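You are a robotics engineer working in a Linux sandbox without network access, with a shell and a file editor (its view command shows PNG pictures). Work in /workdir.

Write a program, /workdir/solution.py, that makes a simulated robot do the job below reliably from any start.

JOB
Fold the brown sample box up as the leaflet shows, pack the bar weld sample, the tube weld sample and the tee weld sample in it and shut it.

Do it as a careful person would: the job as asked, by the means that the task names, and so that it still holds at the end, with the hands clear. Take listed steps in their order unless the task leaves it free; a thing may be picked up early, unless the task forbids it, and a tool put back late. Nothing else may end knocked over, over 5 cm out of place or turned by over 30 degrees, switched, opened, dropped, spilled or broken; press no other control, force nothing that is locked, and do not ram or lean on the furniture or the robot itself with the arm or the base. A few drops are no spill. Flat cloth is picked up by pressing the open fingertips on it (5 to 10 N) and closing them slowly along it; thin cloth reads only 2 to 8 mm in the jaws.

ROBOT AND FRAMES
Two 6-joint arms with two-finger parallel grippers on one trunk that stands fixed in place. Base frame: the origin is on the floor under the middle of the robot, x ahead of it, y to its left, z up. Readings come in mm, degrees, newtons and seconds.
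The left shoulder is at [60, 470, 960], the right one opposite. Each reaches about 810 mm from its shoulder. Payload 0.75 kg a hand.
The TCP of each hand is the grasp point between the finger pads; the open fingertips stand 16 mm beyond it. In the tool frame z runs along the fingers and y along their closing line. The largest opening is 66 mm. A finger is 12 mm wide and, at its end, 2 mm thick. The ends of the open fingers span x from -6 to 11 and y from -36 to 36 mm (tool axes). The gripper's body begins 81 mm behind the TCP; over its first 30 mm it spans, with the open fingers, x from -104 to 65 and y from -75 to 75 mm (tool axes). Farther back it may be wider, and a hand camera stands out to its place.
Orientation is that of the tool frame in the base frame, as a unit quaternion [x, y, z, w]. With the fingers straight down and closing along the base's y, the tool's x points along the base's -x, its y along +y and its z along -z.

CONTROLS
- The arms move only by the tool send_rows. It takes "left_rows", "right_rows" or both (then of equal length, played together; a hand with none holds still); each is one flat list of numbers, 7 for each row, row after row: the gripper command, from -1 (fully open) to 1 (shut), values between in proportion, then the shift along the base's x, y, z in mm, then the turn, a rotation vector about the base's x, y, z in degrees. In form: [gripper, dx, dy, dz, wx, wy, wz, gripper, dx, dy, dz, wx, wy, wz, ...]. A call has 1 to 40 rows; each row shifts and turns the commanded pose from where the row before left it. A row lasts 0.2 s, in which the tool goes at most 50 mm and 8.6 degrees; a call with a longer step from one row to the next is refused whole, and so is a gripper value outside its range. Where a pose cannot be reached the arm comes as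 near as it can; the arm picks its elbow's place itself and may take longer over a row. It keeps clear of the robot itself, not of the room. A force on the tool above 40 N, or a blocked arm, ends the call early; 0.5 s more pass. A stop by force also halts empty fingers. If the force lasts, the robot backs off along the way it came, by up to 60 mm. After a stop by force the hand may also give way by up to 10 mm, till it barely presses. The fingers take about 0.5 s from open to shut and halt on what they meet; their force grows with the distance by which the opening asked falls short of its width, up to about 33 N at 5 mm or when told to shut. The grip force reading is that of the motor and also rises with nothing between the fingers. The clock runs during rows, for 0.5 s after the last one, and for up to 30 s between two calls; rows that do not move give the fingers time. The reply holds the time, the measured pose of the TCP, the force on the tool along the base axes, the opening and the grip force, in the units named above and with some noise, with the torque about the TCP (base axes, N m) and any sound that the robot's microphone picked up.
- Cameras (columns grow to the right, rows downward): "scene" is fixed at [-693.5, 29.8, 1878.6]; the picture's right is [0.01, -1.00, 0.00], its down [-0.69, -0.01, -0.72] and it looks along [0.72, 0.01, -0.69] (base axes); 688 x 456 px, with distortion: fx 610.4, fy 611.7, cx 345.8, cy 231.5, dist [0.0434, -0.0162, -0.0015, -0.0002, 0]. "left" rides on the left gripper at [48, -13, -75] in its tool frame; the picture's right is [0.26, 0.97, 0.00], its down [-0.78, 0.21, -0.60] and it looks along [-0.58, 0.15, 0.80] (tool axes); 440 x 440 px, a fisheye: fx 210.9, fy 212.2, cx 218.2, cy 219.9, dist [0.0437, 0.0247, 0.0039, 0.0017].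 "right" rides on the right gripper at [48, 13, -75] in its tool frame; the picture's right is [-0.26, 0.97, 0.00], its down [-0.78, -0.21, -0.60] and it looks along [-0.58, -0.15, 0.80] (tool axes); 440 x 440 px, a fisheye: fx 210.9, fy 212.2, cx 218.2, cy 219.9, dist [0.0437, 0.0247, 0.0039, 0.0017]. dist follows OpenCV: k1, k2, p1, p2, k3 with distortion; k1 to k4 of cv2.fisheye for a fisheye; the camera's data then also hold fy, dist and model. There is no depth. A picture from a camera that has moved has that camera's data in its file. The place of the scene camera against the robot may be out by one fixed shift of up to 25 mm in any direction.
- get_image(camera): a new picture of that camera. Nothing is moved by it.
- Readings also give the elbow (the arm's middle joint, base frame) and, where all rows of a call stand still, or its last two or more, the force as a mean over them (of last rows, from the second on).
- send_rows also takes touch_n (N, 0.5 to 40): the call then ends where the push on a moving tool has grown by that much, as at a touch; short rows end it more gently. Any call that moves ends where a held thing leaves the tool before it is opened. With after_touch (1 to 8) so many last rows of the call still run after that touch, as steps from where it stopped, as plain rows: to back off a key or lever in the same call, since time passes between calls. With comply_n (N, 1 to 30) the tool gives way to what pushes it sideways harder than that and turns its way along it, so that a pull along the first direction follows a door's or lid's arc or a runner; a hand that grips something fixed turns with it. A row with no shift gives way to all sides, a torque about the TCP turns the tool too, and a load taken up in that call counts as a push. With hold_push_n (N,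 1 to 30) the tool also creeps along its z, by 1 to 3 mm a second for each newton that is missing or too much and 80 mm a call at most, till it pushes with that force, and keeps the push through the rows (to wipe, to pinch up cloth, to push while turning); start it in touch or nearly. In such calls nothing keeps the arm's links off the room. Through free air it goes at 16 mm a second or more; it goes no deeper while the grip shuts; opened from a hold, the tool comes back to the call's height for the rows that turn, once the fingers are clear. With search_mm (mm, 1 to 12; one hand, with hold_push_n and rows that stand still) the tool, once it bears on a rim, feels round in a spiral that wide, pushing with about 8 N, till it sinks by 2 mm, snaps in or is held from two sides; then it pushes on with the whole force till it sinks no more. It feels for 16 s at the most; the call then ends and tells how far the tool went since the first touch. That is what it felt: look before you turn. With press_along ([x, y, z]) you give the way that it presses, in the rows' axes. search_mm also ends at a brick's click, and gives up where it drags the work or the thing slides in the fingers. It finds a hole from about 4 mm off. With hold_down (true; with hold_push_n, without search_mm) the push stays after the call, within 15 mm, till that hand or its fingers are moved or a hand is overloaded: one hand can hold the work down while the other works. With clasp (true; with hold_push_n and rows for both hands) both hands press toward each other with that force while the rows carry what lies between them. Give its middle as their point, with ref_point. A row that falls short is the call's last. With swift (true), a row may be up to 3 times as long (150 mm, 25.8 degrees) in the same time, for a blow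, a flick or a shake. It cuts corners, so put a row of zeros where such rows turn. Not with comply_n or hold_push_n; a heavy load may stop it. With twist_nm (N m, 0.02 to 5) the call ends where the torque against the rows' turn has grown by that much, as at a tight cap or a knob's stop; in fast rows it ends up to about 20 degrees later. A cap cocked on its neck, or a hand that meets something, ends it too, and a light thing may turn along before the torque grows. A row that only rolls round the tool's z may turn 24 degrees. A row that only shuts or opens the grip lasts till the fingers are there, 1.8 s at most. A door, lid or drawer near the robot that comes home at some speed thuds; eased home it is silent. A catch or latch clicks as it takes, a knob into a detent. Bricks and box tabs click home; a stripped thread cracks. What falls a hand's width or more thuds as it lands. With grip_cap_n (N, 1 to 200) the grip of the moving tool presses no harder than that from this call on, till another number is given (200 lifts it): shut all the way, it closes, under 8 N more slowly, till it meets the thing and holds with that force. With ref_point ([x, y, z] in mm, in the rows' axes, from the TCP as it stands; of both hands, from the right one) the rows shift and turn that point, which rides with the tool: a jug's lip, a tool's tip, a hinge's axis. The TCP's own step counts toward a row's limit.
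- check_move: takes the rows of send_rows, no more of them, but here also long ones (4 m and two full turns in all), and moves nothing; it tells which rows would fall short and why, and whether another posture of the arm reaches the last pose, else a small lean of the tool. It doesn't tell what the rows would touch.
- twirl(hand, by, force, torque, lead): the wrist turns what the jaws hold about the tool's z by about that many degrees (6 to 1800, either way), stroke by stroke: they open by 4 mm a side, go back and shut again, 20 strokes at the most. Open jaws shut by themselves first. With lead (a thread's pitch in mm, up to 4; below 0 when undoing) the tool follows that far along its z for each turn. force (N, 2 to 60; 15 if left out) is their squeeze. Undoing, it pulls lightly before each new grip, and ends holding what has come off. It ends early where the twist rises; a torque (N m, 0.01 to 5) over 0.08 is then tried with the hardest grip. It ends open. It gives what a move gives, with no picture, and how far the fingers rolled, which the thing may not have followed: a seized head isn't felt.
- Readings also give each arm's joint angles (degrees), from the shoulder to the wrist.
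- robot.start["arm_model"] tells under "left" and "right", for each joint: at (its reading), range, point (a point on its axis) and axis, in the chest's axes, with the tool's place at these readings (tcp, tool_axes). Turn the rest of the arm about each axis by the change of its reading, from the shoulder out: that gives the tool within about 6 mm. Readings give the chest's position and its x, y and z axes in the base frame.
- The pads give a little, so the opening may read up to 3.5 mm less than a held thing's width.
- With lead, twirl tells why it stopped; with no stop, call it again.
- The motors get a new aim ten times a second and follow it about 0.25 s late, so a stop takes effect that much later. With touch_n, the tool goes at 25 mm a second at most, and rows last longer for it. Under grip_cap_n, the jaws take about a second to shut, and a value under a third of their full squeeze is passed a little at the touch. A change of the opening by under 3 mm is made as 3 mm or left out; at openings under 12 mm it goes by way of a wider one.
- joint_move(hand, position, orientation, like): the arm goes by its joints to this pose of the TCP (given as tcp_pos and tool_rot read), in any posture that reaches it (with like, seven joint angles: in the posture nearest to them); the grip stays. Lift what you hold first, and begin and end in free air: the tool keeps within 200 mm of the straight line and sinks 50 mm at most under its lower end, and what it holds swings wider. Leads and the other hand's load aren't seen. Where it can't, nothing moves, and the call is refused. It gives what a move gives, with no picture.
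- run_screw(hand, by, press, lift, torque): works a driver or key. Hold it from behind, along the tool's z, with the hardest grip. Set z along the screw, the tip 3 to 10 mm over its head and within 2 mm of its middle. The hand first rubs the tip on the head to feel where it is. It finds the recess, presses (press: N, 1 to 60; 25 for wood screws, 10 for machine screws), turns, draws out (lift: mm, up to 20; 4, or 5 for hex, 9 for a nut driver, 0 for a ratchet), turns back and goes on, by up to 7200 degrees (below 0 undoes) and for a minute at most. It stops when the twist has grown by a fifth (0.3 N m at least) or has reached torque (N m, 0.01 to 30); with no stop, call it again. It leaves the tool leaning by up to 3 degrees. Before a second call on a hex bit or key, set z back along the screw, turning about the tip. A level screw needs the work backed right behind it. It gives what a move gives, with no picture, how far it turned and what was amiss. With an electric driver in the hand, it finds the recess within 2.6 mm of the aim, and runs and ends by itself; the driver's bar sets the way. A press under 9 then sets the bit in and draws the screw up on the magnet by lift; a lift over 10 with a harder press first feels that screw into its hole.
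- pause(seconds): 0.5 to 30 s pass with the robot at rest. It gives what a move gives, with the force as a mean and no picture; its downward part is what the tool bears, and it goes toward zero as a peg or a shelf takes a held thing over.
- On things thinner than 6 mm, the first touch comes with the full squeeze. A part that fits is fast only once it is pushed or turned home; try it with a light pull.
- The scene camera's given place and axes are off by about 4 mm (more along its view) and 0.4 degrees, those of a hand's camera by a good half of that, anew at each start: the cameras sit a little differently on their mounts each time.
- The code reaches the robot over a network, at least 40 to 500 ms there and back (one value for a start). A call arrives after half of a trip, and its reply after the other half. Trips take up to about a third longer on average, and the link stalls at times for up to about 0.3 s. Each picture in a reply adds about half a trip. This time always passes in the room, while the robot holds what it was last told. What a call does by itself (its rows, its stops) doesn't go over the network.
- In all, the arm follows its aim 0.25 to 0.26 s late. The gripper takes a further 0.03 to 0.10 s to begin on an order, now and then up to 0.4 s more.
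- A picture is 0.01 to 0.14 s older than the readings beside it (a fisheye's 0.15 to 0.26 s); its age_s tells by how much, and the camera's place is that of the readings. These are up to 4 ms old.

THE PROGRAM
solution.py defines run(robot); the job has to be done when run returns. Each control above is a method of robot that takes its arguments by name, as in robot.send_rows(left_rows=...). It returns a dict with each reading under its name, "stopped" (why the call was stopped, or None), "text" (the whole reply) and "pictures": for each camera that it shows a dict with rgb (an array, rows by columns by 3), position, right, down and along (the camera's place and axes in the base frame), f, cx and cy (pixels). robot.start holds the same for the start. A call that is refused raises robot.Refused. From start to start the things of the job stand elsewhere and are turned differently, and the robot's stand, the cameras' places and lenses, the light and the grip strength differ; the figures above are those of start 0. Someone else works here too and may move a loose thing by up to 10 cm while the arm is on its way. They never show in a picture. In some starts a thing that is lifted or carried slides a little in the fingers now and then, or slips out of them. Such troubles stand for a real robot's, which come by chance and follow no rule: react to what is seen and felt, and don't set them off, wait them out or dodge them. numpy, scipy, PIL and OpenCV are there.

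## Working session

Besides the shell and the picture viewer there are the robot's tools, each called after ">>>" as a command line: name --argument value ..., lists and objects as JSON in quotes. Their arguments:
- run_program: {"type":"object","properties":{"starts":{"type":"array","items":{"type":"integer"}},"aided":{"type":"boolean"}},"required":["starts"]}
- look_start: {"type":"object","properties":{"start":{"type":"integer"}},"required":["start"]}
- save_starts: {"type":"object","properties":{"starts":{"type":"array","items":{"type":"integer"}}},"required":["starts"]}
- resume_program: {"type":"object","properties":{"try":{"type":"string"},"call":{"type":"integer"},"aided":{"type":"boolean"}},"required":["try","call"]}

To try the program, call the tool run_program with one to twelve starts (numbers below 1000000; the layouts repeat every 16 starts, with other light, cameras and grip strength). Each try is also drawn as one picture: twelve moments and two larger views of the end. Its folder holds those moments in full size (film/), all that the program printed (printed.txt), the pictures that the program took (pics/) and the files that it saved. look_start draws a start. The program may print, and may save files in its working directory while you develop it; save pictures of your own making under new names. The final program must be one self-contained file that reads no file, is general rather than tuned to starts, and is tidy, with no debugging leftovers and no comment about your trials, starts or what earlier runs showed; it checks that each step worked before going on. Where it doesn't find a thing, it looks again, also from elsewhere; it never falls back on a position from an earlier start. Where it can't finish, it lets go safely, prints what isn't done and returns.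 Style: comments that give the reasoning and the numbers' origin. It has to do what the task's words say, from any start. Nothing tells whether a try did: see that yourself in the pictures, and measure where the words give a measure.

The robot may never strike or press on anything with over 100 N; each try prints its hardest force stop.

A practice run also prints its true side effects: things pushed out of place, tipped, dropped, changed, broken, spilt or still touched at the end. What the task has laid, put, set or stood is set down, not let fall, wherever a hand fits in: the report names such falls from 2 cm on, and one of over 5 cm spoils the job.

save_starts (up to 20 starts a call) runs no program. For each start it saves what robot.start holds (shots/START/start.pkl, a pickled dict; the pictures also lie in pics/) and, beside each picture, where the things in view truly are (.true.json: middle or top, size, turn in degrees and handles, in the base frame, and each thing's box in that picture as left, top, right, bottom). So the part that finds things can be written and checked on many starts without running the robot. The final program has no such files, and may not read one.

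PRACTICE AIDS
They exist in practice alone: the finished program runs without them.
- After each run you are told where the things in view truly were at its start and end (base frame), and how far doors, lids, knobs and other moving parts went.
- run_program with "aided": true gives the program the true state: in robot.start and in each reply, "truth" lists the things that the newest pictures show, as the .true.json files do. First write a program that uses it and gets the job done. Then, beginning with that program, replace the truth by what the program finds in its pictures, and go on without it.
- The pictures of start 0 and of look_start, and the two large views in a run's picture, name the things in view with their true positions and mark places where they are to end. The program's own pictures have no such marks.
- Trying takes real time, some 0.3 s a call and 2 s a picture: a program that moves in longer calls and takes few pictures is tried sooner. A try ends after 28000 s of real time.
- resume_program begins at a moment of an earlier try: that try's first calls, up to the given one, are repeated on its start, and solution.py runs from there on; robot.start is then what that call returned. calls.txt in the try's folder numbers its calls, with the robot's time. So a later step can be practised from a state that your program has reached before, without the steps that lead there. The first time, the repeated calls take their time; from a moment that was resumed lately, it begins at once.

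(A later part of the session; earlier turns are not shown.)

```bash
cd /workdir && ls && cat kin.py && cat mo.py
```

```text
__pycache__
an1.py
an2.py
an3.py
an4.py
dev.py
exp.py
kin.py
lib.py
mo.py
o
ops.py
pics
runs
sheet.py
shots
solution.py
start0
v
import numpy as np
from scipy.spatial.transform import Rotation as Rot
UP,FORE,HAND,KINK=305.85,300.0,200.0,np.radians(11.23)
SH={'left':np.array([60,470,960.]),'right':np.array([60,-470,960.])}
SG={'left':-1,'right':1}
def Rx(a): c,s=np.cos(a),np.sin(a); return np.array([[1,0,0],[0,c,-s],[0,s,c]])
def Ry(a): c,s=np.cos(a),np.sin(a); return np.array([[c,0,s],[0,1,0],[-s,0,c]])
def Rz(a): c,s=np.cos(a),np.sin(a); return np.array([[c,-s,0],[s,c,0],[0,0,1]])
# q (rad), right-arm sign convention for both: heading, shoulder, elbow, roll, pitch, spin
def fk(h,q,full=False):
    R1=Rz(q[0]); e=SH[h]+R1@Ry(q[1]+KINK)@[0,0,UP]; R3=R1@Ry(q[1]+q[2]); w=e+R3[:,2]*FORE
    R4=R3@Rz(q[3]); R5=R4@Ry(q[4]); R=R5@Rz(q[5]); p=w+R[:,2]*HAND
    if not full: return p,R
    ax=np.array([[0,0,1],R1[:,1],R1[:,1],R3[:,2],R4[:,1],R[:,2]]); pt=np.array([SH[h],SH[h],e,w,w,w])
    return p,R,ax,pt
def jac(h,q,tip=0):
    p,R,ax,pt=fk(h,q,True); return np.vstack([np.cross(ax,p+tip*R[:,2]-pt).T,ax.T])
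def ik(h,p,R,flip=False):
    d=p-R[:,2]*HAND-SH[h]; r=np.hypot(d[0],d[1]); D=np.linalg.norm(d)
    c=(UP**2+D*D-FORE**2)/(2*UP*D)
    if abs(c)>1: return None
    a=np.arctan2(r,d[2])-np.arccos(c); f=np.arctan2(r-UP*np.sin(a),d[2]-UP*np.cos(a)); hd=np.arctan2(d[1],d[0])
    M=(Rz(hd)@Ry(f)).T@R; s=-1 if flip else 1
    return np.array([hd,a-KINK,f-a+KINK,np.arctan2(s*M[1,2],s*M[0,2]),s*np.arccos(np.clip(M[2,2],-1,1)),np.arctan2(s*M[2,1],-s*M[2,0])])
def qread(h,r):
    q=np.radians(np.delete(r[h+'_joint angles'],2)); q[[0,3,5]]*=SG[h]; return q
def grav(h,q):
    p,R,ax,pt=fk(h,q,True); e,w=pt[2],pt[3]; t=np.zeros(6)
    for j0,c,m in ((1,(pt[0]+e)/2+(e-pt[0])*0.18,0.8),(2,(e+w)/2,0.85),(5,w+R[:,2]*100-R[:,0]*10,0.8)):
        for j in range(j0+1): t[j]+=ax[j]@np.cross((c-pt[j])/1000,[0,0,-9.81*m])
    return t
import numpy as np, pickle, glob
from scipy.spatial.transform import Rotation as Rot
from kin import *
np.set_printoptions(suppress=True,precision=1,linewidth=200)
A=lambda *a: np.array(a,float)
rad=np.radians; deg=np.degrees
cos=lambda a:np.cos(rad(a)); sin=lambda a:np.sin(rad(a))
def unit(v): v=np.asarray(v,float); return v/np.linalg.norm(v)
def frame(z,y):
    z=unit(z); y=np.asarray(y,float); y=unit(y-z*(y@z)); return np.column_stack([np.cross(y,z),y,z])
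def rv(ax,a): return Rot.from_rotvec(unit(ax)*a,degrees=True).as_matrix()
def rz(a): return rv([0,0,1],a)
def rvec(R): return Rot.from_matrix(R).as_rotvec(degrees=True)
X,Y,Z=np.eye(3); DOWN=np.diag([-1.,1,-1]); O=np.zeros(3)
_f=open('out.txt','w')
def print(*a): _f.write(' '.join(str(x) for x in a)+'\n'); _f.flush()
D0=rad([.28,0,.15,.22,.05,.3]); D1=rad([0,.09,.06,0,.1,0]); SAG=rad([0,.11,.17,0,.06,0])
KP=A(80,240,220,50,55,20); TIP=A(2,0,16)
OFFS={'left':rad([.65,-.34,.38,-1.53,-.71,-.46]),'right':rad([.97,.02,.1,-2.31,-1.49,-1.93])}
def okq(q): return q is not None and q[1]<rad(69) and abs(q[5])<rad(174) and abs(q[3])<rad(174) and q[4]<rad(124)
class Hand:
    """frames are (tip centre, rotation, gap, force)"""
    def __init__(s,b,h):
        s.b=b; s.h=h; s.offs=OFFS[h]; s.lead=np.zeros(6); s.bias=np.zeros(6); s.g=66; s.F=O
        s.sync(np.array(b.last[h+'_tcp_pos'])+[0,0,10],DOWN)
    def sync(s,p,R):
        s.b.call('joint_move',hand=s.h,position=p.tolist(),orientation=Rot.from_matrix(R).as_quat().tolist()); s.cmd=(p,R); s.q=s.qm(); s.lead=np.zeros(6)
    def read(s): r=s.b.last; return np.array(r[s.h+'_tcp_pos']),Rot.from_quat(r[s.h+'_tool_rot']).as_matrix()
    def qm(s): q=ik(s.h,*s.read()); return (qread(s.h,s.b.last) if q is None else q)+s.offs
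    def pose(s,q=None): p,R=fk(s.h,s.qm() if q is None else q); return p+R@TIP,R
    def aimed(s): return s.pose(s.q)
    @property
    def gap(s): return s.b.last[s.h+'_finger_gap']
    def ik(s,p,R): return ik(s.h,p-R@TIP,R)
    def row(s,q,dq=None):
        h=s.h; g=grav(h,q); s.lead=np.clip(s.lead+(q-s.q if dq is None else dq)/rad(.1),-1,1); s.q=q
        p,R,ax,P=fk(h,q,True); tau=np.cross(ax,(p+R@TIP-P)/1000)@s.F
        p,R=fk(h,q-s.offs-SAG*g+s.lead*(D0+D1*abs(g))+s.bias+tau/KP); d=np.r_[p-s.cmd[0],rvec(R@s.cmd[1].T)]; s.cmd=(p,R)
        n=int(max(1,np.ceil(np.linalg.norm(d[:3])/49),np.ceil(np.linalg.norm(d[3:])/8.5)))
        return [[np.clip(1-s.g/33,-1,1),*(d/n)]]*n
    def rows(s,frames,step=25,astep=6,n=1):
        out=[]
        for w in frames:
            p0,R0=s.aimed(); g0,F0=s.g,s.F; p,R,g,F=[*w,None,None,None][:4]
            R=R0 if R is None else R; g=g0 if g is None else g; F=O if F is None else F; p=p0 if p is None else p
            v=rvec(R@R0.T); m=int(max(n,np.ceil(np.linalg.norm(p-p0)/step),np.ceil(np.linalg.norm(v)/astep)))
            for t in np.arange(1,m+1)/m:
                q=s.ik(p0+(p-p0)*t,Rot.from_rotvec(v*t,degrees=True).as_matrix()@R0)
                if not okq(q): raise RuntimeError(f'unreachable {s.h} {p0+(p-p0)*t} {None if q is None else deg(q)}')
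                s.F=F0+(F-F0)*t; s.g=0 if g==0 else (max(g0,s.gap if g0==0 else 0)*(1-t)+g*t); out+=s.row(q)
        return out
    def send(s,rows,still=0,tag='',**kw):
        rows=rows+[[np.clip(1-s.g/33,-1,1),0,0,0,0,0,0]]*still
        for i in range(0,len(rows),40):
            r=s.b.call('send_rows',**{s.h+'_rows':[float(x) for q in rows[i:i+40] for x in q]},**kw)
            if 'out of reach' in r['text']: print('SHORT',[l for l in r['text'].split('\n') if 'out of reach' in l])
            if r['stopped']: print('STOP',r['stopped'][:70]); s.cmd=s.read(); s.q=s.qm(); s.F=O; break
        (p,R),(t,Rt)=s.aimed(),s.pose(); Rb=s.b.box()[1]
        if tag is not None: print(s.b.n,s.h[0],tag,'err',(t-p)@Rb,f'{np.linalg.norm(rvec(Rt@R.T)):.0f}d F',np.round(np.array(r[s.h+'_wrist_force'])@Rb).astype(int),'gap',s.gap,*[l for l in r['text'].split('\n') if 'click' in l or 'heard' in l or 'sound' in l],'|',s.b.angles())
        s.b.save(); return not r['stopped']
    def play(s,frames,step=25,astep=6,n=1,still=0,tag='',**kw): return s.send(s.rows(frames,step,astep,n),still,tag,**kw)
    def fix(s,tol=.8,tag=None):
        for i in range(2):
            e=s.q-s.qm()
            if np.linalg.norm(jac(s.h,s.q,16)[:3]@e)<tol: break
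            s.bias=s.bias+e*.8; s.send(s.row(s.q,e*.5),1,tag)
    def fly(s,p,R,g=None,height=870,tag=None):
        """up, across by the joints, and down"""
        p0,R0=s.aimed(); out=s.rows([(A(*p0[:2],max(p0[2],height)),R0)],40); s.F=O
        if g is not None: s.g=g
        q0=s.q; q1=s.ik(A(*p[:2],max(p[2],height)),R)
        if not okq(q1): raise RuntimeError(f'unreachable fly {s.h} {p} {None if q1 is None else deg(q1)}')
        L=[fk(s.h,q0+(q1-q0)*t) for t in np.linspace(0,1,11)]
        n=int(np.ceil(10*max(max(np.linalg.norm(u[0]-v[0])/45,np.linalg.norm(rvec(u[1]@v[1].T))/7.8) for u,v in zip(L,L[1:]))))
        for t in np.arange(1,n+1)/n: out+=s.row(q0+(q1-q0)*t)
        return s.send(out+s.rows([(p,R)],35),0,tag,grip_cap_n=200)
    def turn(s,frames):
        """the half turn of the hand about its axis (+1 or -1) that keeps all frames in reach with least spin"""
        best=None
        for sg in (1,-1):
            Q=[s.ik(p,R*[sg,sg,1]) for p,R in frames]
            if all(okq(q) for q in Q) and all(abs(a[5]-b[5])<2.5 for a,b in zip(Q,Q[1:])):
                c=max(abs(q[5]) for q in Q)
                if best is None or c<best[0]: best=(c,sg)
        if best is None: raise RuntimeError(f'no reach {s.h} {[(p,None if s.ik(p,R) is None else deg(s.ik(p,R))) for p,R in frames]}')
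        return best[1]
class Bot:
    def __init__(s,robot):
        s.r=robot; s.last=robot.start; s.T={}; s.n=0; s.H={}; s.note(robot.start); s.L=Hand(s,'left'); s.R=Hand(s,'right'); s.save()
    def __getstate__(s): return {k:(v if k!='last' else {a:b for a,b in v.items() if a!='pictures'}) for k,v in s.__dict__.items() if k not in ('r','H')}
    @staticmethod
    def resume(robot,run,n):
        H=pickle.load(open(glob.glob(f'/workdir/runs/{run}*/hist.pkl')[0],'rb')); H={k:v for k,v in H.items() if k<=n}
        s=pickle.loads(H[max(H)]); s.r=robot; s.H=H; s.n=n; s.last={**s.last,**robot.start}; s.note(robot.start); return s
    def save(s): s.H[s.n]=pickle.dumps(s); pickle.dump(s.H,open('hist.pkl','wb'))
    def call(s,f,**kw):
        r=getattr(s.r,f)(**kw); s.n+=1; s.note(r)
        if f!='get_image': s.last=r
        return r
    def note(s,r):
        for t in r.get('truth') or []: s.T[t['name'].replace('brown sample box ','').replace('brown sample ','')]=t
    def angles(s):
        ab=lambda n:''.join(w[0] for w in n.split()) if ' ' in n else n
        b=s.T['box']; v={ab(n):round(t['now']) for n,t in s.T.items() if 'now' in t}; old=getattr(s,'shown',{}); s.shown=v
        return f"{int(b['centre'][0])},{int(b['centre'][1])},{b['yaw']:.0f}"+(f" t{b['tilt']} z{b['centre'][2]}" if b['tilt'] or b['centre'][2]>743 else '')+' '+' '.join(f'{k}={a}' for k,a in v.items() if a!=old.get(k,0))
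    def box(s):
        b=s.T['box']; R=rz(b['yaw']); o=A(*b['centre'][:2],740); return (lambda *p:o+R@A(*p)),R
    def pic(s,c): r=s.call('get_image',camera=c); s.save(); print(s.n,'PIC',c,s.angles())
    def wait(s,t): s.call('pause',seconds=t); s.save()
```

```bash
cd /workdir && cat ops.py && cat exp.py && cat solution.py && cat sheet.py && cat o && cat dev.py
```

```text
from mo import *
def drag(b,h,src,dst):
    R=frame(-Z,np.cross(Z,src-SH[h.h])); h.fly(src+Z*20,R,66); h.play([(src+Z*3,R),(src,R,None,-Z*8)],10,tag=None)
    h.play([(dst,R,None,-Z*8+unit(dst-src)*3)],15,tag='drag'); p,_=h.pose(); h.play([(A(*p[:2],src[2]+2),R),(A(*p[:2],src[2]+40),R)],tag=None)
def grasp(b,h,P,n,L,t0,top=57,hold=6,face=True,first=50):
    """P on the crease (table level), n outward; returns True when the panel is held by its faces"""
    ax=np.cross(n,Z); R0=frame(-Z,n); sg=h.turn([(P,rv(ax,l)@R0) for l in (-3,25,top)]); R0=R0*[sg,sg,1]
    S,N=(15,18) if t0<6 else (12,15)
    def at(d,l,g,cmd,F=0,up=0): R=rv(ax,l)@R0; return P-n*d+R[:,1]*sg*g/2+Z*(3+up+2*max(0,sin(l))),R,cmd,-Z*F
    def roll(l0,l1,F=N,tag='roll',g1=None):
        g=h.gap+2; g1=g if g1 is None else g1; m=int(np.ceil(abs(l1-l0)/5.5))
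        return h.play([at(2,l0+(l1-l0)*t,g+(g1-g)*t,0,F) for t in np.arange(1,m+1)/m],tag=f'{tag} {l1}')
    g=L*cos(t0)+4; W=min(66,g+10); l=-3.2
    h.fly(*at(7,l,W,W,0,4)[:3],height=740+30+L*sin(t0)); h.fix(); h.play([at(7,l,W,W,N)],n=3,tag='land')
    h.play([at(4,l,g,0,N)],n=4,tag='close',grip_cap_n=S)
    l1=28 if t0<6 else first if t0<40 else 25
    ok=roll(l,l1); l=l1
    if ok and face and t0>22:
        if h.gap>6: roll(l,0,N*.7,'back',3); l=0
        if h.gap<12:
            h.play([(None,None,0,h.F)],tag=None,grip_cap_n=22); roll(l,top,8); b.wait(hold); print('held',b.angles()); roll(top,0,3,'back'); return True
    if ok and not face and t0>6: b.wait(hold); print('held',b.angles())
    if ok and l>15: roll(l,15,6,'back'); l=15
    g=h.gap; W=min(66,L+10); h.play([at(4,l,(g+W)/2,(g+W)/2,0,3),at(7,l,W,W,0,8),at(7,l,W,W,0,14),at(7,-3,W,W,0,75)],tag='open',grip_cap_n=200)
    return False
def fold(b,h,name,P,n,L,**kw):
    for k in range(6):
        B,R=b.box(); t0=b.T[name]['now']
        if grasp(b,h,B(*P,0),R@n,L,t0,**kw): return
        b.pic(h.h)
    raise RuntimeError('fold failed')
def carry(b,h,x,y,yaw):
    B,R=b.box(); p,Rt=h.pose(); o=B(0,0,0); d=yaw-b.T['box']['yaw']; m=int(max(abs(d)/6,np.hypot(x-o[0],y-o[1])/25,1))+1
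    h.play([(o+(A(x,y,740)-o)*t+rz(d*t)@(p-o)+Z*2*(t<1),rz(d*t)@Rt) for t in np.arange(1,m+1)/m],tag='carry')
def leave(b,h,g=14,up=60):
    p,R=h.aimed(); h.play([(p+Z*3,R),(p+Z*3,R,g),(p+Z*3,R,g),(p+Z*up,R,g)],tag='leave',grip_cap_n=200)
def hold(b,h,p,z,y,N=18):
    R=frame(z,y); sg=h.turn([(p,R)]); R=R*[sg,sg,1]; h.fly(p+Z*8,R,0); h.fix(2); h.play([(p,R,0,-Z*N)],n=3,tag='hold')
def ear(b,h,sx,sy,side,top=148,hold=4,r=36,depth=22):
    B,Rb=b.box(); up=Rb@A(sx*cos(side),0,sin(side)); d=Rb@Y*sy; H=B(sx*91.5,sy*78.3,1.5)+up*(47-depth); ax=up*sx*sy
    R0=frame(-up,np.cross(up,d)); at=lambda a,R0:(H+rv(ax,a)@d*r,rv(ax,a)@R0)
    sg=h.turn([at(a,R0) for a in (0,50,100,top)]); R0=R0*[sg,sg,1]; p,R=at(0,R0)
    h.fly(p+up*35,R,26); h.play([(p,R)],15,tag=None); h.play([(p,R,0)],n=3,tag='grip',grip_cap_n=25)
    h.play([at(a,R0) for a in np.linspace(0,top,20)[1:]],astep=9,tag='ear'); b.wait(hold); print('held',b.angles())
    h.play([at(a,R0) for a in np.linspace(top,95,8)[1:]],astep=9,tag=None); leave(b,h,14,45)
def park(b,h):
    sg=1 if h.h=='left' else -1; h.fly(A(360,sg*440,1000),DOWN,66)
from ops import *
def run(robot):
    b=Bot(robot); L=b.L; b.pic('left'); b.pic('scene'); B,R=b.box()
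    drag(b,L,B(0,50,3),B(0,50,3)+[10,50,0]); b.pic('left'); B,R=b.box()
    fold(b,L,'right side',(91.5,45),X,48.5); carry(b,L,400,140,0); leave(b,L); b.pic('left'); b.pic('scene')
    fold(b,L,'left side',(-91.5,45),-X,48.5); carry(b,L,380,100,0); leave(b,L); b.pic('left'); b.pic('scene')
    B,R=b.box(); hold(b,b.R,B(0,-160,3),[.3,.35,-1],[1,-1,0]); 
    ear(b,L,1,1,b.T['right side']['now']); b.pic('left')
    ear(b,L,-1,1,b.T['left side']['now']); b.pic('left'); b.pic('scene')
import sys,traceback; sys.path.insert(0,'/workdir')
def run(robot):
    import mo
    try:
        import exp; exp.run(robot)
    except Exception: mo.print(traceback.format_exc()[-700:])
import sys,glob
from PIL import Image, ImageDraw
run=sys.argv[1]; keys=sys.argv[2].split(','); cols=int(sys.argv[3]) if len(sys.argv)>3 else 4; sc=float(sys.argv[4]) if len(sys.argv)>4 else 1
d=sorted(glob.glob(f'/workdir/runs/{run.strip(".")}*'))[-1]
fs=[]
allp=sorted(glob.glob(d+'/pics/*.png'))
for k in keys:
    if k.startswith('i'): fs.append(allp[int(k[1:])])
    elif k.startswith('f'): fs+=sorted(glob.glob(f'{d}/film/{int(k[1:]):02d}_*.png'))
    elif ':' in k: a,b=k.split(':'); fs+=[f for f in allp if int(a)<=int(f.split('/')[-1].split('_')[0])<=int(b)]
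    else: fs+=sorted(glob.glob(f'{d}/pics/{int(k):03d}_*.png'))
ims=[]
for f in fs:
    im=Image.open(f).convert('RGB'); im=im.resize((int(im.width*sc),int(im.height*sc)),Image.LANCZOS); ImageDraw.Draw(im).text((3,3),f.split('/')[-1],fill=(255,255,0)); ims.append(im)
rows=[ims[i:i+cols] for i in range(0,len(ims),cols)]
W=max(sum(i.width for i in r) for r in rows); H=sum(max(i.height for i in r) for r in rows)
o=Image.new('RGB',(W,H)); y=0
for r in rows:
    x=0
    for i in r: o.paste(i,(x,y)); x+=i.width
    y+=max(i.height for i in r)
o.save('/workdir/v/a.png'); print(o.size)
#!/bin/bash
d=$(ls -dt /workdir/runs/$1*/ | head -1); cat $d/out.txt | sed -e 's/\[ */[/g; s/  */ /g; s/\. /.0 /g'
"""Development helpers (not used by the final program)."""
import numpy as np, cv2, json, pickle
from PIL import Image
def load(p):
    c=json.load(open(p[:-4]+'.json')); c={k:(np.array(v) if isinstance(v,list) else v) for k,v in c.items()}
    c['rgb']=np.array(Image.open(p).convert('RGB')); return c
def project(c,P):
    P=np.asarray(P,float); d=P-c['position']
    x,y,z=d@c['right'],d@c['down'],d@c['along']; k=c['dist']
    if c['model']=='fisheye':
        r=np.hypot(x,y)+1e-9; t=np.arctan2(r,z); t2=t*t
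        s=t*(1+t2*(k[0]+t2*(k[1]+t2*(k[2]+t2*k[3]))))/r; u,v=x*s,y*s
    else:
        a,b=x/z,y/z; r2=a*a+b*b; s=1+r2*(k[0]+r2*(k[1]+r2*k[4]))
        u=a*s+2*k[2]*a*b+k[3]*(r2+2*a*a); v=b*s+k[2]*(r2+2*b*b)+2*k[3]*a*b
    return np.stack([u*c['f']+c['cx'],v*c['fy']+c['cy']],-1)
def ortho(c,o,ex,ey,w,h,res):
    U,V=np.meshgrid((np.arange(int(w/res))+.5)*res-w/2,h/2-(np.arange(int(h/res))+.5)*res)
    P=np.array(o)+U[...,None]*np.array(ex)+V[...,None]*np.array(ey)
    m=project(c,P).astype(np.float32)
    return cv2.remap(c['rgb'],m[...,0],m[...,1],cv2.INTER_CUBIC)
```

```bash
cd /workdir && cat an3.py && cat an4.py && ./o 019 | tail -70 && ls runs && cat shots/1/pics/*scene*.true.json | head -c 5000
```

```text
import pickle,sys,glob,cv2; from kin import *; from dev import *
from scipy.optimize import least_squares
from scipy.ndimage import map_coordinates
np.set_printoptions(suppress=True,precision=1,linewidth=200)
HALF=np.array([(0,322.5),(72,322.5),(82,284),(87,282),(87,275.5),(127,259.5),(127,179),(114,153.5),(99.5,137.5),(88.5,134),(94,132),(130,132),(139,113),(140,78),(140,-78),(139,-118),(130,-137),(94,-137),(92,-131),(88,-136),(87,-183),(69,-183),(67,-186),(35,-186),(33,-183),(0,-183)],float)
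def samples(half,step=6):
    P=[];N=[];I=[]
    for sg in (1,-1):
        for i,(a,b) in enumerate(zip(half[:-1],half[1:])):
            L=np.linalg.norm(b-a)
            if L<12: continue
            u=(b-a)/L; n=np.array([-u[1],u[0]])
            for t in np.linspace(3,L-3,max(2,int(L/step))): P.append((a+u*t)*[sg,1]);N.append(n*[sg,1]);I.append(i)
    return np.array(P),np.array(N),np.array(I)
def moved(c,x):
    R=Rot.from_rotvec(x[3:],degrees=True); d=dict(c); d['position']=c['position']+x[:3]
    for k in ('right','down','along'): d[k]=R.apply(c[k])
    return d
def fit(c,o,yaw,half=HALF):
    R=Rz(np.radians(yaw)); P,N,I=samples(half); P=np.c_[P,0*P[:,0]]@R.T+[o[0],o[1],740]; N=np.c_[N,0*N[:,0]]@R.T
    P[:,2]+=3*(((c['position']-P)*N).sum(1)<0)
    im=cv2.GaussianBlur(c['rgb'].astype(np.float32),(0,0),0.7); f=im[...,0]-im[...,2]; s=f/(im.sum(-1)+30)
    x=np.zeros(6)
    for W in (24,20,12,6,3,3):
        d=moved(c,x); u=project(d,P); n=project(d,P+N*.5)-u; t=project(d,P+np.cross(N,[0,0,.5]))-u; t/=np.linalg.norm(t,axis=1)[:,None]; n-=t*(n*t).sum(1)[:,None]; n/=np.linalg.norm(n,axis=1)[:,None]
        k=np.arange(-W-3,W+3.01,.5); U=u[:,None]+k[:,None]*n[:,None]
        F=map_coordinates(f,[U[...,1],U[...,0]],order=1); S=map_coordinates(s,[U[...,1],U[...,0]],order=1)
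        G=(F[:,4:-8]-F[:,8:-4])*((S[:,:-12]>0.06)&(S[:,12:]<-0.04)); j=G.argmax(1).clip(1,G.shape[1]-2); r=np.arange(len(j)); ok=G[r,j]>10
        G=F[:,4:-8]-F[:,8:-4]; a,b,e=G[r,j-1],G[r,j],G[r,j+1]; off=k[j+6]+.5*np.clip((a-e)/(2*(a-2*b+e)-1e-9),-1,1); q=u+off[:,None]*n
        res=lambda x:np.r_[((project(moved(c,x),P[ok])-q[ok])*n[ok]).sum(1),x/[20,20,20,5,5,5]]
        x=least_squares(res,x,loss='soft_l1' if W>6 else 'cauchy',f_scale=max(.5,W/8)).x
    r=res(x)[:-6]; mm=r/np.abs(((project(moved(c,x),P[ok]+N[ok])-project(moved(c,x),P[ok]))*n[ok]).sum(1))
    fit.obs=(P[ok],N[ok],q[ok],n[ok],I[ok]); return x,r,mm,I[ok]
if __name__=='__main__':
    d=glob.glob(f'runs/{sys.argv[1]}*')[0]
    st,L,PP=pickle.load(open(d+'/log.pkl','rb')); out=[]; M=[];II=[]
    for n,h,c,rd,T in PP:
        x,r,mm,I=fit(c,T['box']['centre'],float(sys.argv[2])); M+=list(mm);II+=list(I)
        tip=np.array(rd[h+'_tcp_pos'])+Rot.from_quat(rd[h+'_tool_rot']).apply([0,0,16]); e=Rot.from_rotvec(x[3:],degrees=True).apply(tip-c['position'])+c['position']+x[:3]-tip
        print(n,h,len(r),round(np.median(abs(r)),2),x,'tip',e,np.degrees(qread(h,rd)).round()); out.append((h,c,rd,x,len(r),np.median(abs(r)),fit.obs))
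    M=np.array(M);II=np.array(II)
    print([(int(i),round(float(-np.median(M[II==i])),1)) for i in np.unique(II)])
    pickle.dump(out,open(d+'/fit.pkl','wb'))
import pickle,sys,glob; from kin import *; from dev import *; from an3 import HALF
from scipy.optimize import least_squares
np.set_printoptions(suppress=True,precision=2,linewidth=200)
def grav(h,q):
    p,R,ax,pt=fk(h,q,True); e,w=pt[2],pt[3]; t=np.zeros(6)
    for j0,c,m in ((1,(pt[0]+e)/2+(e-pt[0])*0.18,0.8),(2,(e+w)/2,0.85),(5,w+R[:,2]*100-R[:,0]*10,0.8)):
        for j in range(j0+1): t[j]+=ax[j]@np.cross((c-pt[j])/1000,[0,0,-9.81*m])
    return t
d=glob.glob(f'runs/{sys.argv[1]}*')[0]
F=pickle.load(open(d+'/fit.pkl','rb')); D=[]
for h,c,rd,x,n,m,obs in F:
    p=np.array(rd[h+'_tcp_pos']); R=Rot.from_quat(rd[h+'_tool_rot']).as_matrix(); q=ik(h,p,R); C=np.column_stack([c['right'],c['down'],c['along']])
    sg=SG[h]; cR=Rot.from_matrix([[-.2557*sg,-.7754,-.5773],[.9667,-.2054*sg,-.1525*sg],[0,-.5971,.8022]]).as_matrix(); cp=np.array([47.3,12.6*sg,-74.7])
    R=Rot.from_matrix(C@cR.T).as_matrix(); q=ik(h,c['position']-R@cp,R)
    D.append((h,c,q,grav(h,q),cp,cR,obs))
for h in []: 
    v=[x for x in D if x[0]==h]; print(h,np.mean([x[4] for x in v],0),np.std([x[4] for x in v],0),np.mean([x[5] for x in v],0).round(4).tolist())
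def res(x,w):
    out=[]
    for h,c,q,g,cp,cR,(P,N,u,n,I) in D:
        y=x[:24] if h=='left' else x[24:48]
        p,R=fk(h,q+np.radians(y[:6]+y[6:12]*g+y[18:24]*np.sign(g))); C=R@Rot.from_rotvec(y[15:18],degrees=True).as_matrix()@cR
        e=dict(c,position=p+R@(cp+y[12:15]),right=C[:,0],down=C[:,1],along=C[:,2])
        Q=(P+N*x[51:][I][:,None]-[388,59,0])@Rz(np.radians(x[48])).T+[388+x[49],59+x[50],0]
        out.append(((project(e,Q)-u)*n).sum(1))
    res.each=[np.sqrt(np.mean(np.minimum(o**2,9))) for o in out]
    return np.r_[np.concatenate(out),x/w]
for name,a,b in (('offs',1e-3,1e-3),('comp',.3,1e-3)):
    w=np.r_[[3]*6,[a]*6,[2]*3,[.3]*3,[b]*6]; w=np.r_[w,w,.3,.3,.3,[1]*26]
    s=least_squares(res,np.zeros(77),args=(w,),loss='soft_l1',f_scale=.5,max_nfev=40,x_scale=w); res(s.x,w)
    print(name,np.round(res.each,1)); print(s.x[:48].reshape(2,24)); print(s.x[48:51],s.x[51:].round(1))
14 l close err [2.3 0.5 0.9] 0d F [11 -7 12] gap 54.6 | 397,99,0 
15 l roll 28 err [-11.4 1.8 -8.6] 2d F [0 -3 8] gap 18.2 | 397,100,1 
16 l back 15 err [-2.9 1.9 -2.2] 0d F [-10 7 10] gap 0.0 | 399,101,0 
17 l open err [-0.2 -0.4 -2.2] 0d F [-14 10 1] gap 58.5 | 385,101,0 
18 PIC left 385,101,0 
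22 l land err [-0.7 -0.2 1.4] 0d F [0 0 25] gap 61.3 | 385,101,0 
23 l close err [3.1 -0.0 1.0 ] 0d F [11 -8 11] gap 53.2 | 388,101,0 
24 l roll 28 err [-0.7 1.8 -1.7] 1d F [8 -8 9] gap 44.8 | 384,101,1 rs=30
25 l back 15 err [-1.5 1.8 -2.5] 1d F [-8 7 8] gap 16.2 | 388,102,1 rs=7
26 l open err [1.1 0.1 0.5] 0d F [-14 10 1] gap 58.8 | 370,104,0 
27 PIC left 370,104,0 
31 l land err [0.8 -0.2 1.5] 0d F [-8 7 22] gap 60.8 | 370,104,0 
32 l close err [3.0 -0.2 1.2] 1d F [-1 2 10] gap 53.2 | 372,104,0 rs=8
33 l roll 50 err [1.2 -0.5 -3.5] 2d F [0 0 21] gap 44.5 | 370,104,0 rs=58
34 l back 15 err [6.0 -0.6 2.2] 1d F [-4 4 10] gap 40.6 | 369,104,0 rs=24
35 l open err [1.9 -0.1 -2.4] 0d F [-13 8 1] gap 58.0 | 367,104,0 rs=22
36 PIC left 367,104,0 
40 l land err [-1.9 -0.5 1.1] 0d F [-4 1 24] gap 57.1 | 367,104,0 
41 l close err [0.8 -0.2 1.3] 1d F [2 0 9] gap 48.2 | 369,104,0 rs=23
42 l roll 50 err [-1.8 1.5 -3.8] 2d F [1 -1 19] gap 38.9 | 366,105,1 rs=76
43 l back 15 err [3.1 1.3 4.4] 1d F [-6 6 13] gap 34.2 | 366,105,1 rs=46
44 l open err [0.4 1.5 -1.8] 0d F [-11 9 2] gap 58.5 | 361,105,1 rs=37
45 PIC left 361,105,1 
49 l land err [1.3 3.9 0.9] 0d F [-3 1 19] gap 53.2 | 362,105,1 
50 l close err [-0.7 3.8 0.9] 0d F [5 -4 10] gap 38.9 | 364,105,1 rs=43
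51 l roll 50 err [-6.7 4.4 -11.5] 2d F [1 -3 9] gap 11.2 | 361,107,1 rs=120
52 l back 0 err [1.8 4.2 2.3] 0d F [-7 6 14] gap 2.2 | 360,107,1 rs=89
STOP stopped in row 11 (left hand): the force on the tool passed its limit 
54 l roll 57 err [0.0 0.0 0.] 0d F [-1 3 1] gap 2.5 | 360,106,1 t3 z746.0 ls=3 lbe=1 bw=1 rs=134 rbe=-1
held 361,106,1 t3 z746.0 
56 l back 0 err [2.8 1.2 6.6] 1d F [-10 8 3] gap 2.2 | 363,105,2 t1 z743.0 ls=1 bw=0 rs=89
57 l carry err [4.1 1.9 10.6] 2d F [-11 8 2] gap 2.2 | 405,140,1 t4 z750.0 rs=88
58 l leave err [5.5 0.9 10.4] 1d F [0 -1 -6] gap 14.0 | 403,139,1 rs=79
59 PIC left 403,139,1 
60 PIC scene 403,139,1 
64 l land err [0.4 2.0 1.4] 0d F [-1 0 24] gap 62.2 | 403,139,1 
65 l close err [-1.2 2.0 0.8] 1d F [-7 6 23] gap 51.0 | 400,139,0 
66 l roll 28 err [0.0 1.6 -1.2] 0d F [-9 8 24] gap 45.1 | 400,138,0 ls=32
67 l back 15 err [0.7 -1.2 2.4] 1d F [1 0 1] gap 31.1 | 412,138,1 ls=13 rs=78
68 l open err [3.6 -1.6 -0.7] 1d F [5 -7 -4] gap 58.5 | 412,138,1 
69 PIC left 412,138,1 
73 l land err [-2.2 -0.0 0.9] 1d F [-6 7 21] gap 61.6 | 412,138,1 
74 l close err [0.6 -0.2 0.7] 0d F [-4 5 18] gap 48.7 | 410,137,1 
75 l roll 50 err [1.5 -0.7 -2.2] 1d F [-11 9 21] gap 42.6 | 411,137,1 ls=66
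76 l back 15 err [0.1 -3.4 3.2] 1d F [4 -4 4] gap 37.5 | 415,135,2 ls=34
77 l open err [1.8 -3.8 1.4] 1d F [6 -7 -3] gap 58.5 | 415,135,2 ls=31
78 PIC left 415,135,2 
82 l land err [-2.2 0.7 1.0 ] 0d F [0 0 25] gap 55.4 | 415,135,2 
83 l close err [-4.9 1.1 0.4] 0d F [-6 6 26] gap 49.8 | 412,135,2 
84 l roll 50 err [3.2 0.4 -5.5] 2d F [-8 8 22] gap 36.1 | 412,135,2 ls=83
85 l back 0 err [-0.8 -2.3 0.9] 1d F [4 -6 4] gap 2.5 | 413,133,1 ls=87
87 l roll 57 err [8.4 -8.0 8.3] 3d F [-15 8 29] gap 3.1 | 421,130,3 t3 z746.0 ls=133 lbe=-1 bw=1
held 424,129,3 t2 z745.0 ls=132
89 l back 0 err [3.3 -1.2 2.2] 1d F [6 -5 2] gap 2.2 | 415,135,2 ls=90 bw=0
90 l carry err [0.3 1.0 0.3] 1d F [-4 7 7] gap 2.2 | 381,102,0 ls=89
91 l leave err [-0.1 -1.5 -3.3] 1d F [0 1 -6] gap 14.0 | 385,101,1 ls=77
92 PIC left 385,101,1 
93 PIC scene 385,101,1 
97 r hold err [-3.5 -2.0 1.8] 1d F [-4 -4 28] gap 0.0 | 385,101,1 
100 l grip err [-1.3 -0.7 -8.0 ] 1d F [1 0 2] gap 1.7 | 384,102,1 rbe=0 rlw=1
101 l ear err [0.1 3.9 -5.9] 2d F [-15 15 5] gap 2.2 | 384,102,1 rs=72 rbe=143
held 384,102,1 rs=71 rbe=144
104 l leave err [2.7 1.2 -7.3] 1d F [1 0 -4] gap 13.7 | 384,102,1 rs=74 rbe=83
105 PIC left 384,102,1 
108 l grip err [0.6 1.4 -0.2] 0d F [-2 4 4] gap 1.7 | 384,102,2 ls=76 lbe=0
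109 l ear err [2.1 -4.4 0.6] 2d F [-1 2 2] gap 2.0 | 383,102,2 t1 z742.0 ls=77 fw=-3 wt=1 iw=1 lbe=149 bw=1
held 383,102,2 t1 z742.0 
112 l leave err [0.8 -0.4 -3.2] 2d F [0 0 -6] gap 13.7 | 382,102,2 fw=-2 lbe=86 bw=0
113 PIC left 382,102,2 
114 PIC scene 382,102,2 
002_start2
003_start1
004_start1
005_start1
006_start1
007_start1
008_start1
009_start1
010_start1
011_start1
012_start1
013_start1
014_start1
015_start1
016_start1
017_start10
017_start13
017_start3
017_start4
017_start5
017_start7
018_start1
019_start1
{"time_s": 0.0, "things": [{"name": "brown sample box", "centre": [388.0, 59.0, 741.0], "size": [183.0, 163.0, 3.0], "yaw": 1.0, "tilt": 0, "foot_top_z": [740.0, 743.0], "box": [284, 237, 365, 300]}, {"name": "bar weld sample", "centre": [589.0, -182.0, 748.0], "size": [70.0, 25.0, 16.0], "yaw": -49.0, "tilt": 0, "foot_top_z": [740.0, 756.0], "box": [356, 189, 367, 208]}, {"name": "brown sample box inside", "top": [388.0, 60.0, 743.0], "size": [156.0, 126.0], "yaw": 1.0}, {"name": "tube weld sample", "centre": [497.0, -300.0, 750.0], "size": [80.0, 20.0, 20.0], "yaw": -108.0, "tilt": 0, "foot_top_z": [740.0, 760.0], "box": [398, 197, 425, 209]}, {"name": "tee weld sample", "centre": [334.0, -276.0, 750.0], "size": [70.0, 36.0, 20.0], "yaw": -48.0, "tilt": 0, "foot_top_z": [740.0, 760.0], "box": [425, 228, 443, 250]}, {"name": "brown sample box left side", "centre": [272.0, 57.0, 741.0], "moves": "turns", "axis": [-0.02, 1.0, 0.0], "pivot": [296.0, 57.0, 741.0], "now": 0.0, "shut_open": [90.0, 0.0], "box": [313, 278, 373, 312]}, {"name": "brown sample box left front ear", "centre": [274.0, -51.0, 741.0], "handles": [[284.0, -73.0, 741.0]], "moves": "turns", "axis": [-1.0, -0.02, 0.0], "pivot": [273.0, -21.0, 741.0], "now": -0.0, "shut_open": [90.0, 0.0], "box":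 [365, 271, 389, 289]}, {"name": "brown sample box front wall", "centre": [390.0, -47.0, 741.0], "moves": "turns", "axis": [-1.0, -0.02, 0.0], "pivot": [389.0, -23.0, 741.0], "now": -0.0, "shut_open": [90.0, 0.0], "box": [334, 231, 380, 278]}, {"name": "brown sample box wall top", "centre": [390.0, -75.0, 741.0], "moves": "turns", "axis": [-1.0, -0.02, 0.0], "pivot": [390.0, -71.0, 741.0], "now": -0.0, "shut_open": [90.0, 0.0], "box": [349, 231, 382, 271]}, {"name": "brown sample box inner wall", "centre": [390.0, -101.0, 741.0], "handles": [[391.0, -117.0, 741.0]], "moves": "turns", "axis": [-1.0, -0.02, 0.0], "pivot": [390.0, -78.0, 741.0], "now": 0.0, "shut_open": [90.0, 0.0], "box": [351, 227, 395, 271]}, {"name": "brown sample box left back ear", "centre": [271.0, 162.0, 741.0], "handles": [[280.0, 183.0, 741.0]], "moves": "turns", "axis": [1.0, 0.02, 0.0], "pivot": [270.0, 135.0, 741.0], "now": 0.0, "shut_open": [90.0, 0.0], "box": [295, 300, 321, 317]}, {"name": "brown sample box back wall", "centre": [386.0, 164.0, 741.0], "moves": "turns", "axis": [1.0, 0.02, 0.0], "pivot": [387.0, 140.0, 741.0], "now": -0.0, "shut_open": [90.0, 0.0], "box": [269, 257, 312, 307]}, {"name": "brown sample box right side", "centre": [504.0, 60.0, 741.0], "moves": "turns", "axis": [0.02, -1.0, 0.0], "pivot": [479.0, 60.0, 741.0], "now": 0.0, "shut_open": [90.0, 0.0], "box": [282, 228, 334, 256]}, {"name": "brown sample box right front ear", "centre": [505.0, -47.0, 741.0], "handles": [[501.0, -70.0, 741.0]], "moves": "turns", "axis": [-1.0, -0.02, 0.0], "pivot": [505.0, -18.0, 741.0], "now": -0.0, "shut_open": [90.0, 0.0], "box": [327, 223, 351, 237]}, {"name": "brown sample box left lid wing", "centre": [279.0, 266.0, 741.0], "handles": [[265.0, 277.0, 741.0]], "moves": "turns", "axis":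 [-0.02, 1.0, 0.0], "pivot": [298.0, 264.0, 741.0], "now": 0.0, "shut_open": [90.0, 0.0], "box": [245, 307, 295, 336]}, {"name": "brown sample box right back ear", "centre": [502.0, 166.0, 741.0], "handles": [[497.0, 186.0, 741.0]], "moves": "turns", "axis": [1.0, 0.02, 0.0], "pivot": [503.0, 139.0, 741.0], "now": 0.0, "shut_open": [90.0, 0.0], "box": [264, 250, 285, 262]}]}
```

View /workdir/start0/pics/000_scene.png

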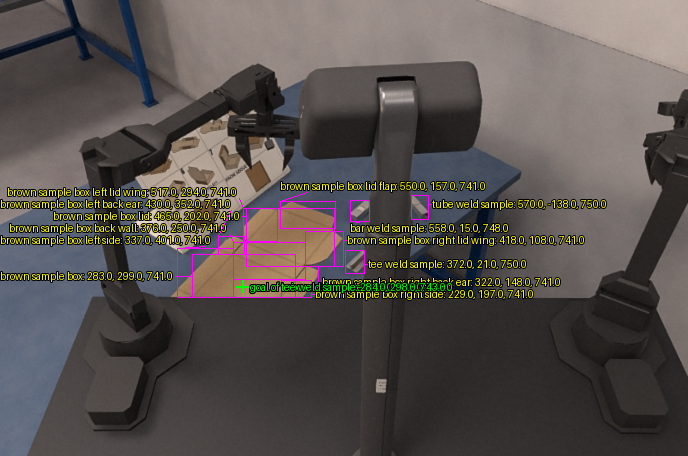

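```bash
cd /workdir && ls runs/019_start1 runs/019_start1/film; ls runs/019_start1/pics | grep png | tail -8; ls v pics; python3 sheet.py 019 i-1,i-2,i-3 3 1
```

```text
runs/019_start1:
calls.txt
film
film.png
hist.pkl
out.txt
pics
printed.txt
solution.py

runs/019_start1/film:
00_0s.png
01_13s.png
02_25s.png
03_42s.png
04_60s.png
05_81s.png
06_88s.png
07_104s.png
08_125s.png
09_151s.png
10_173s.png
11_188s.png
074_scene.png
085_left.png
096_left.png
113_left.png
114_scene.png
128_left.png
138_left.png
139_scene.png
pics:

v:
a.png
l0.png
left0.png
left1.png
right0.png
right1.png
scene0.png
scene1.png
scene2.png
scene3.png
(1568, 456)
```

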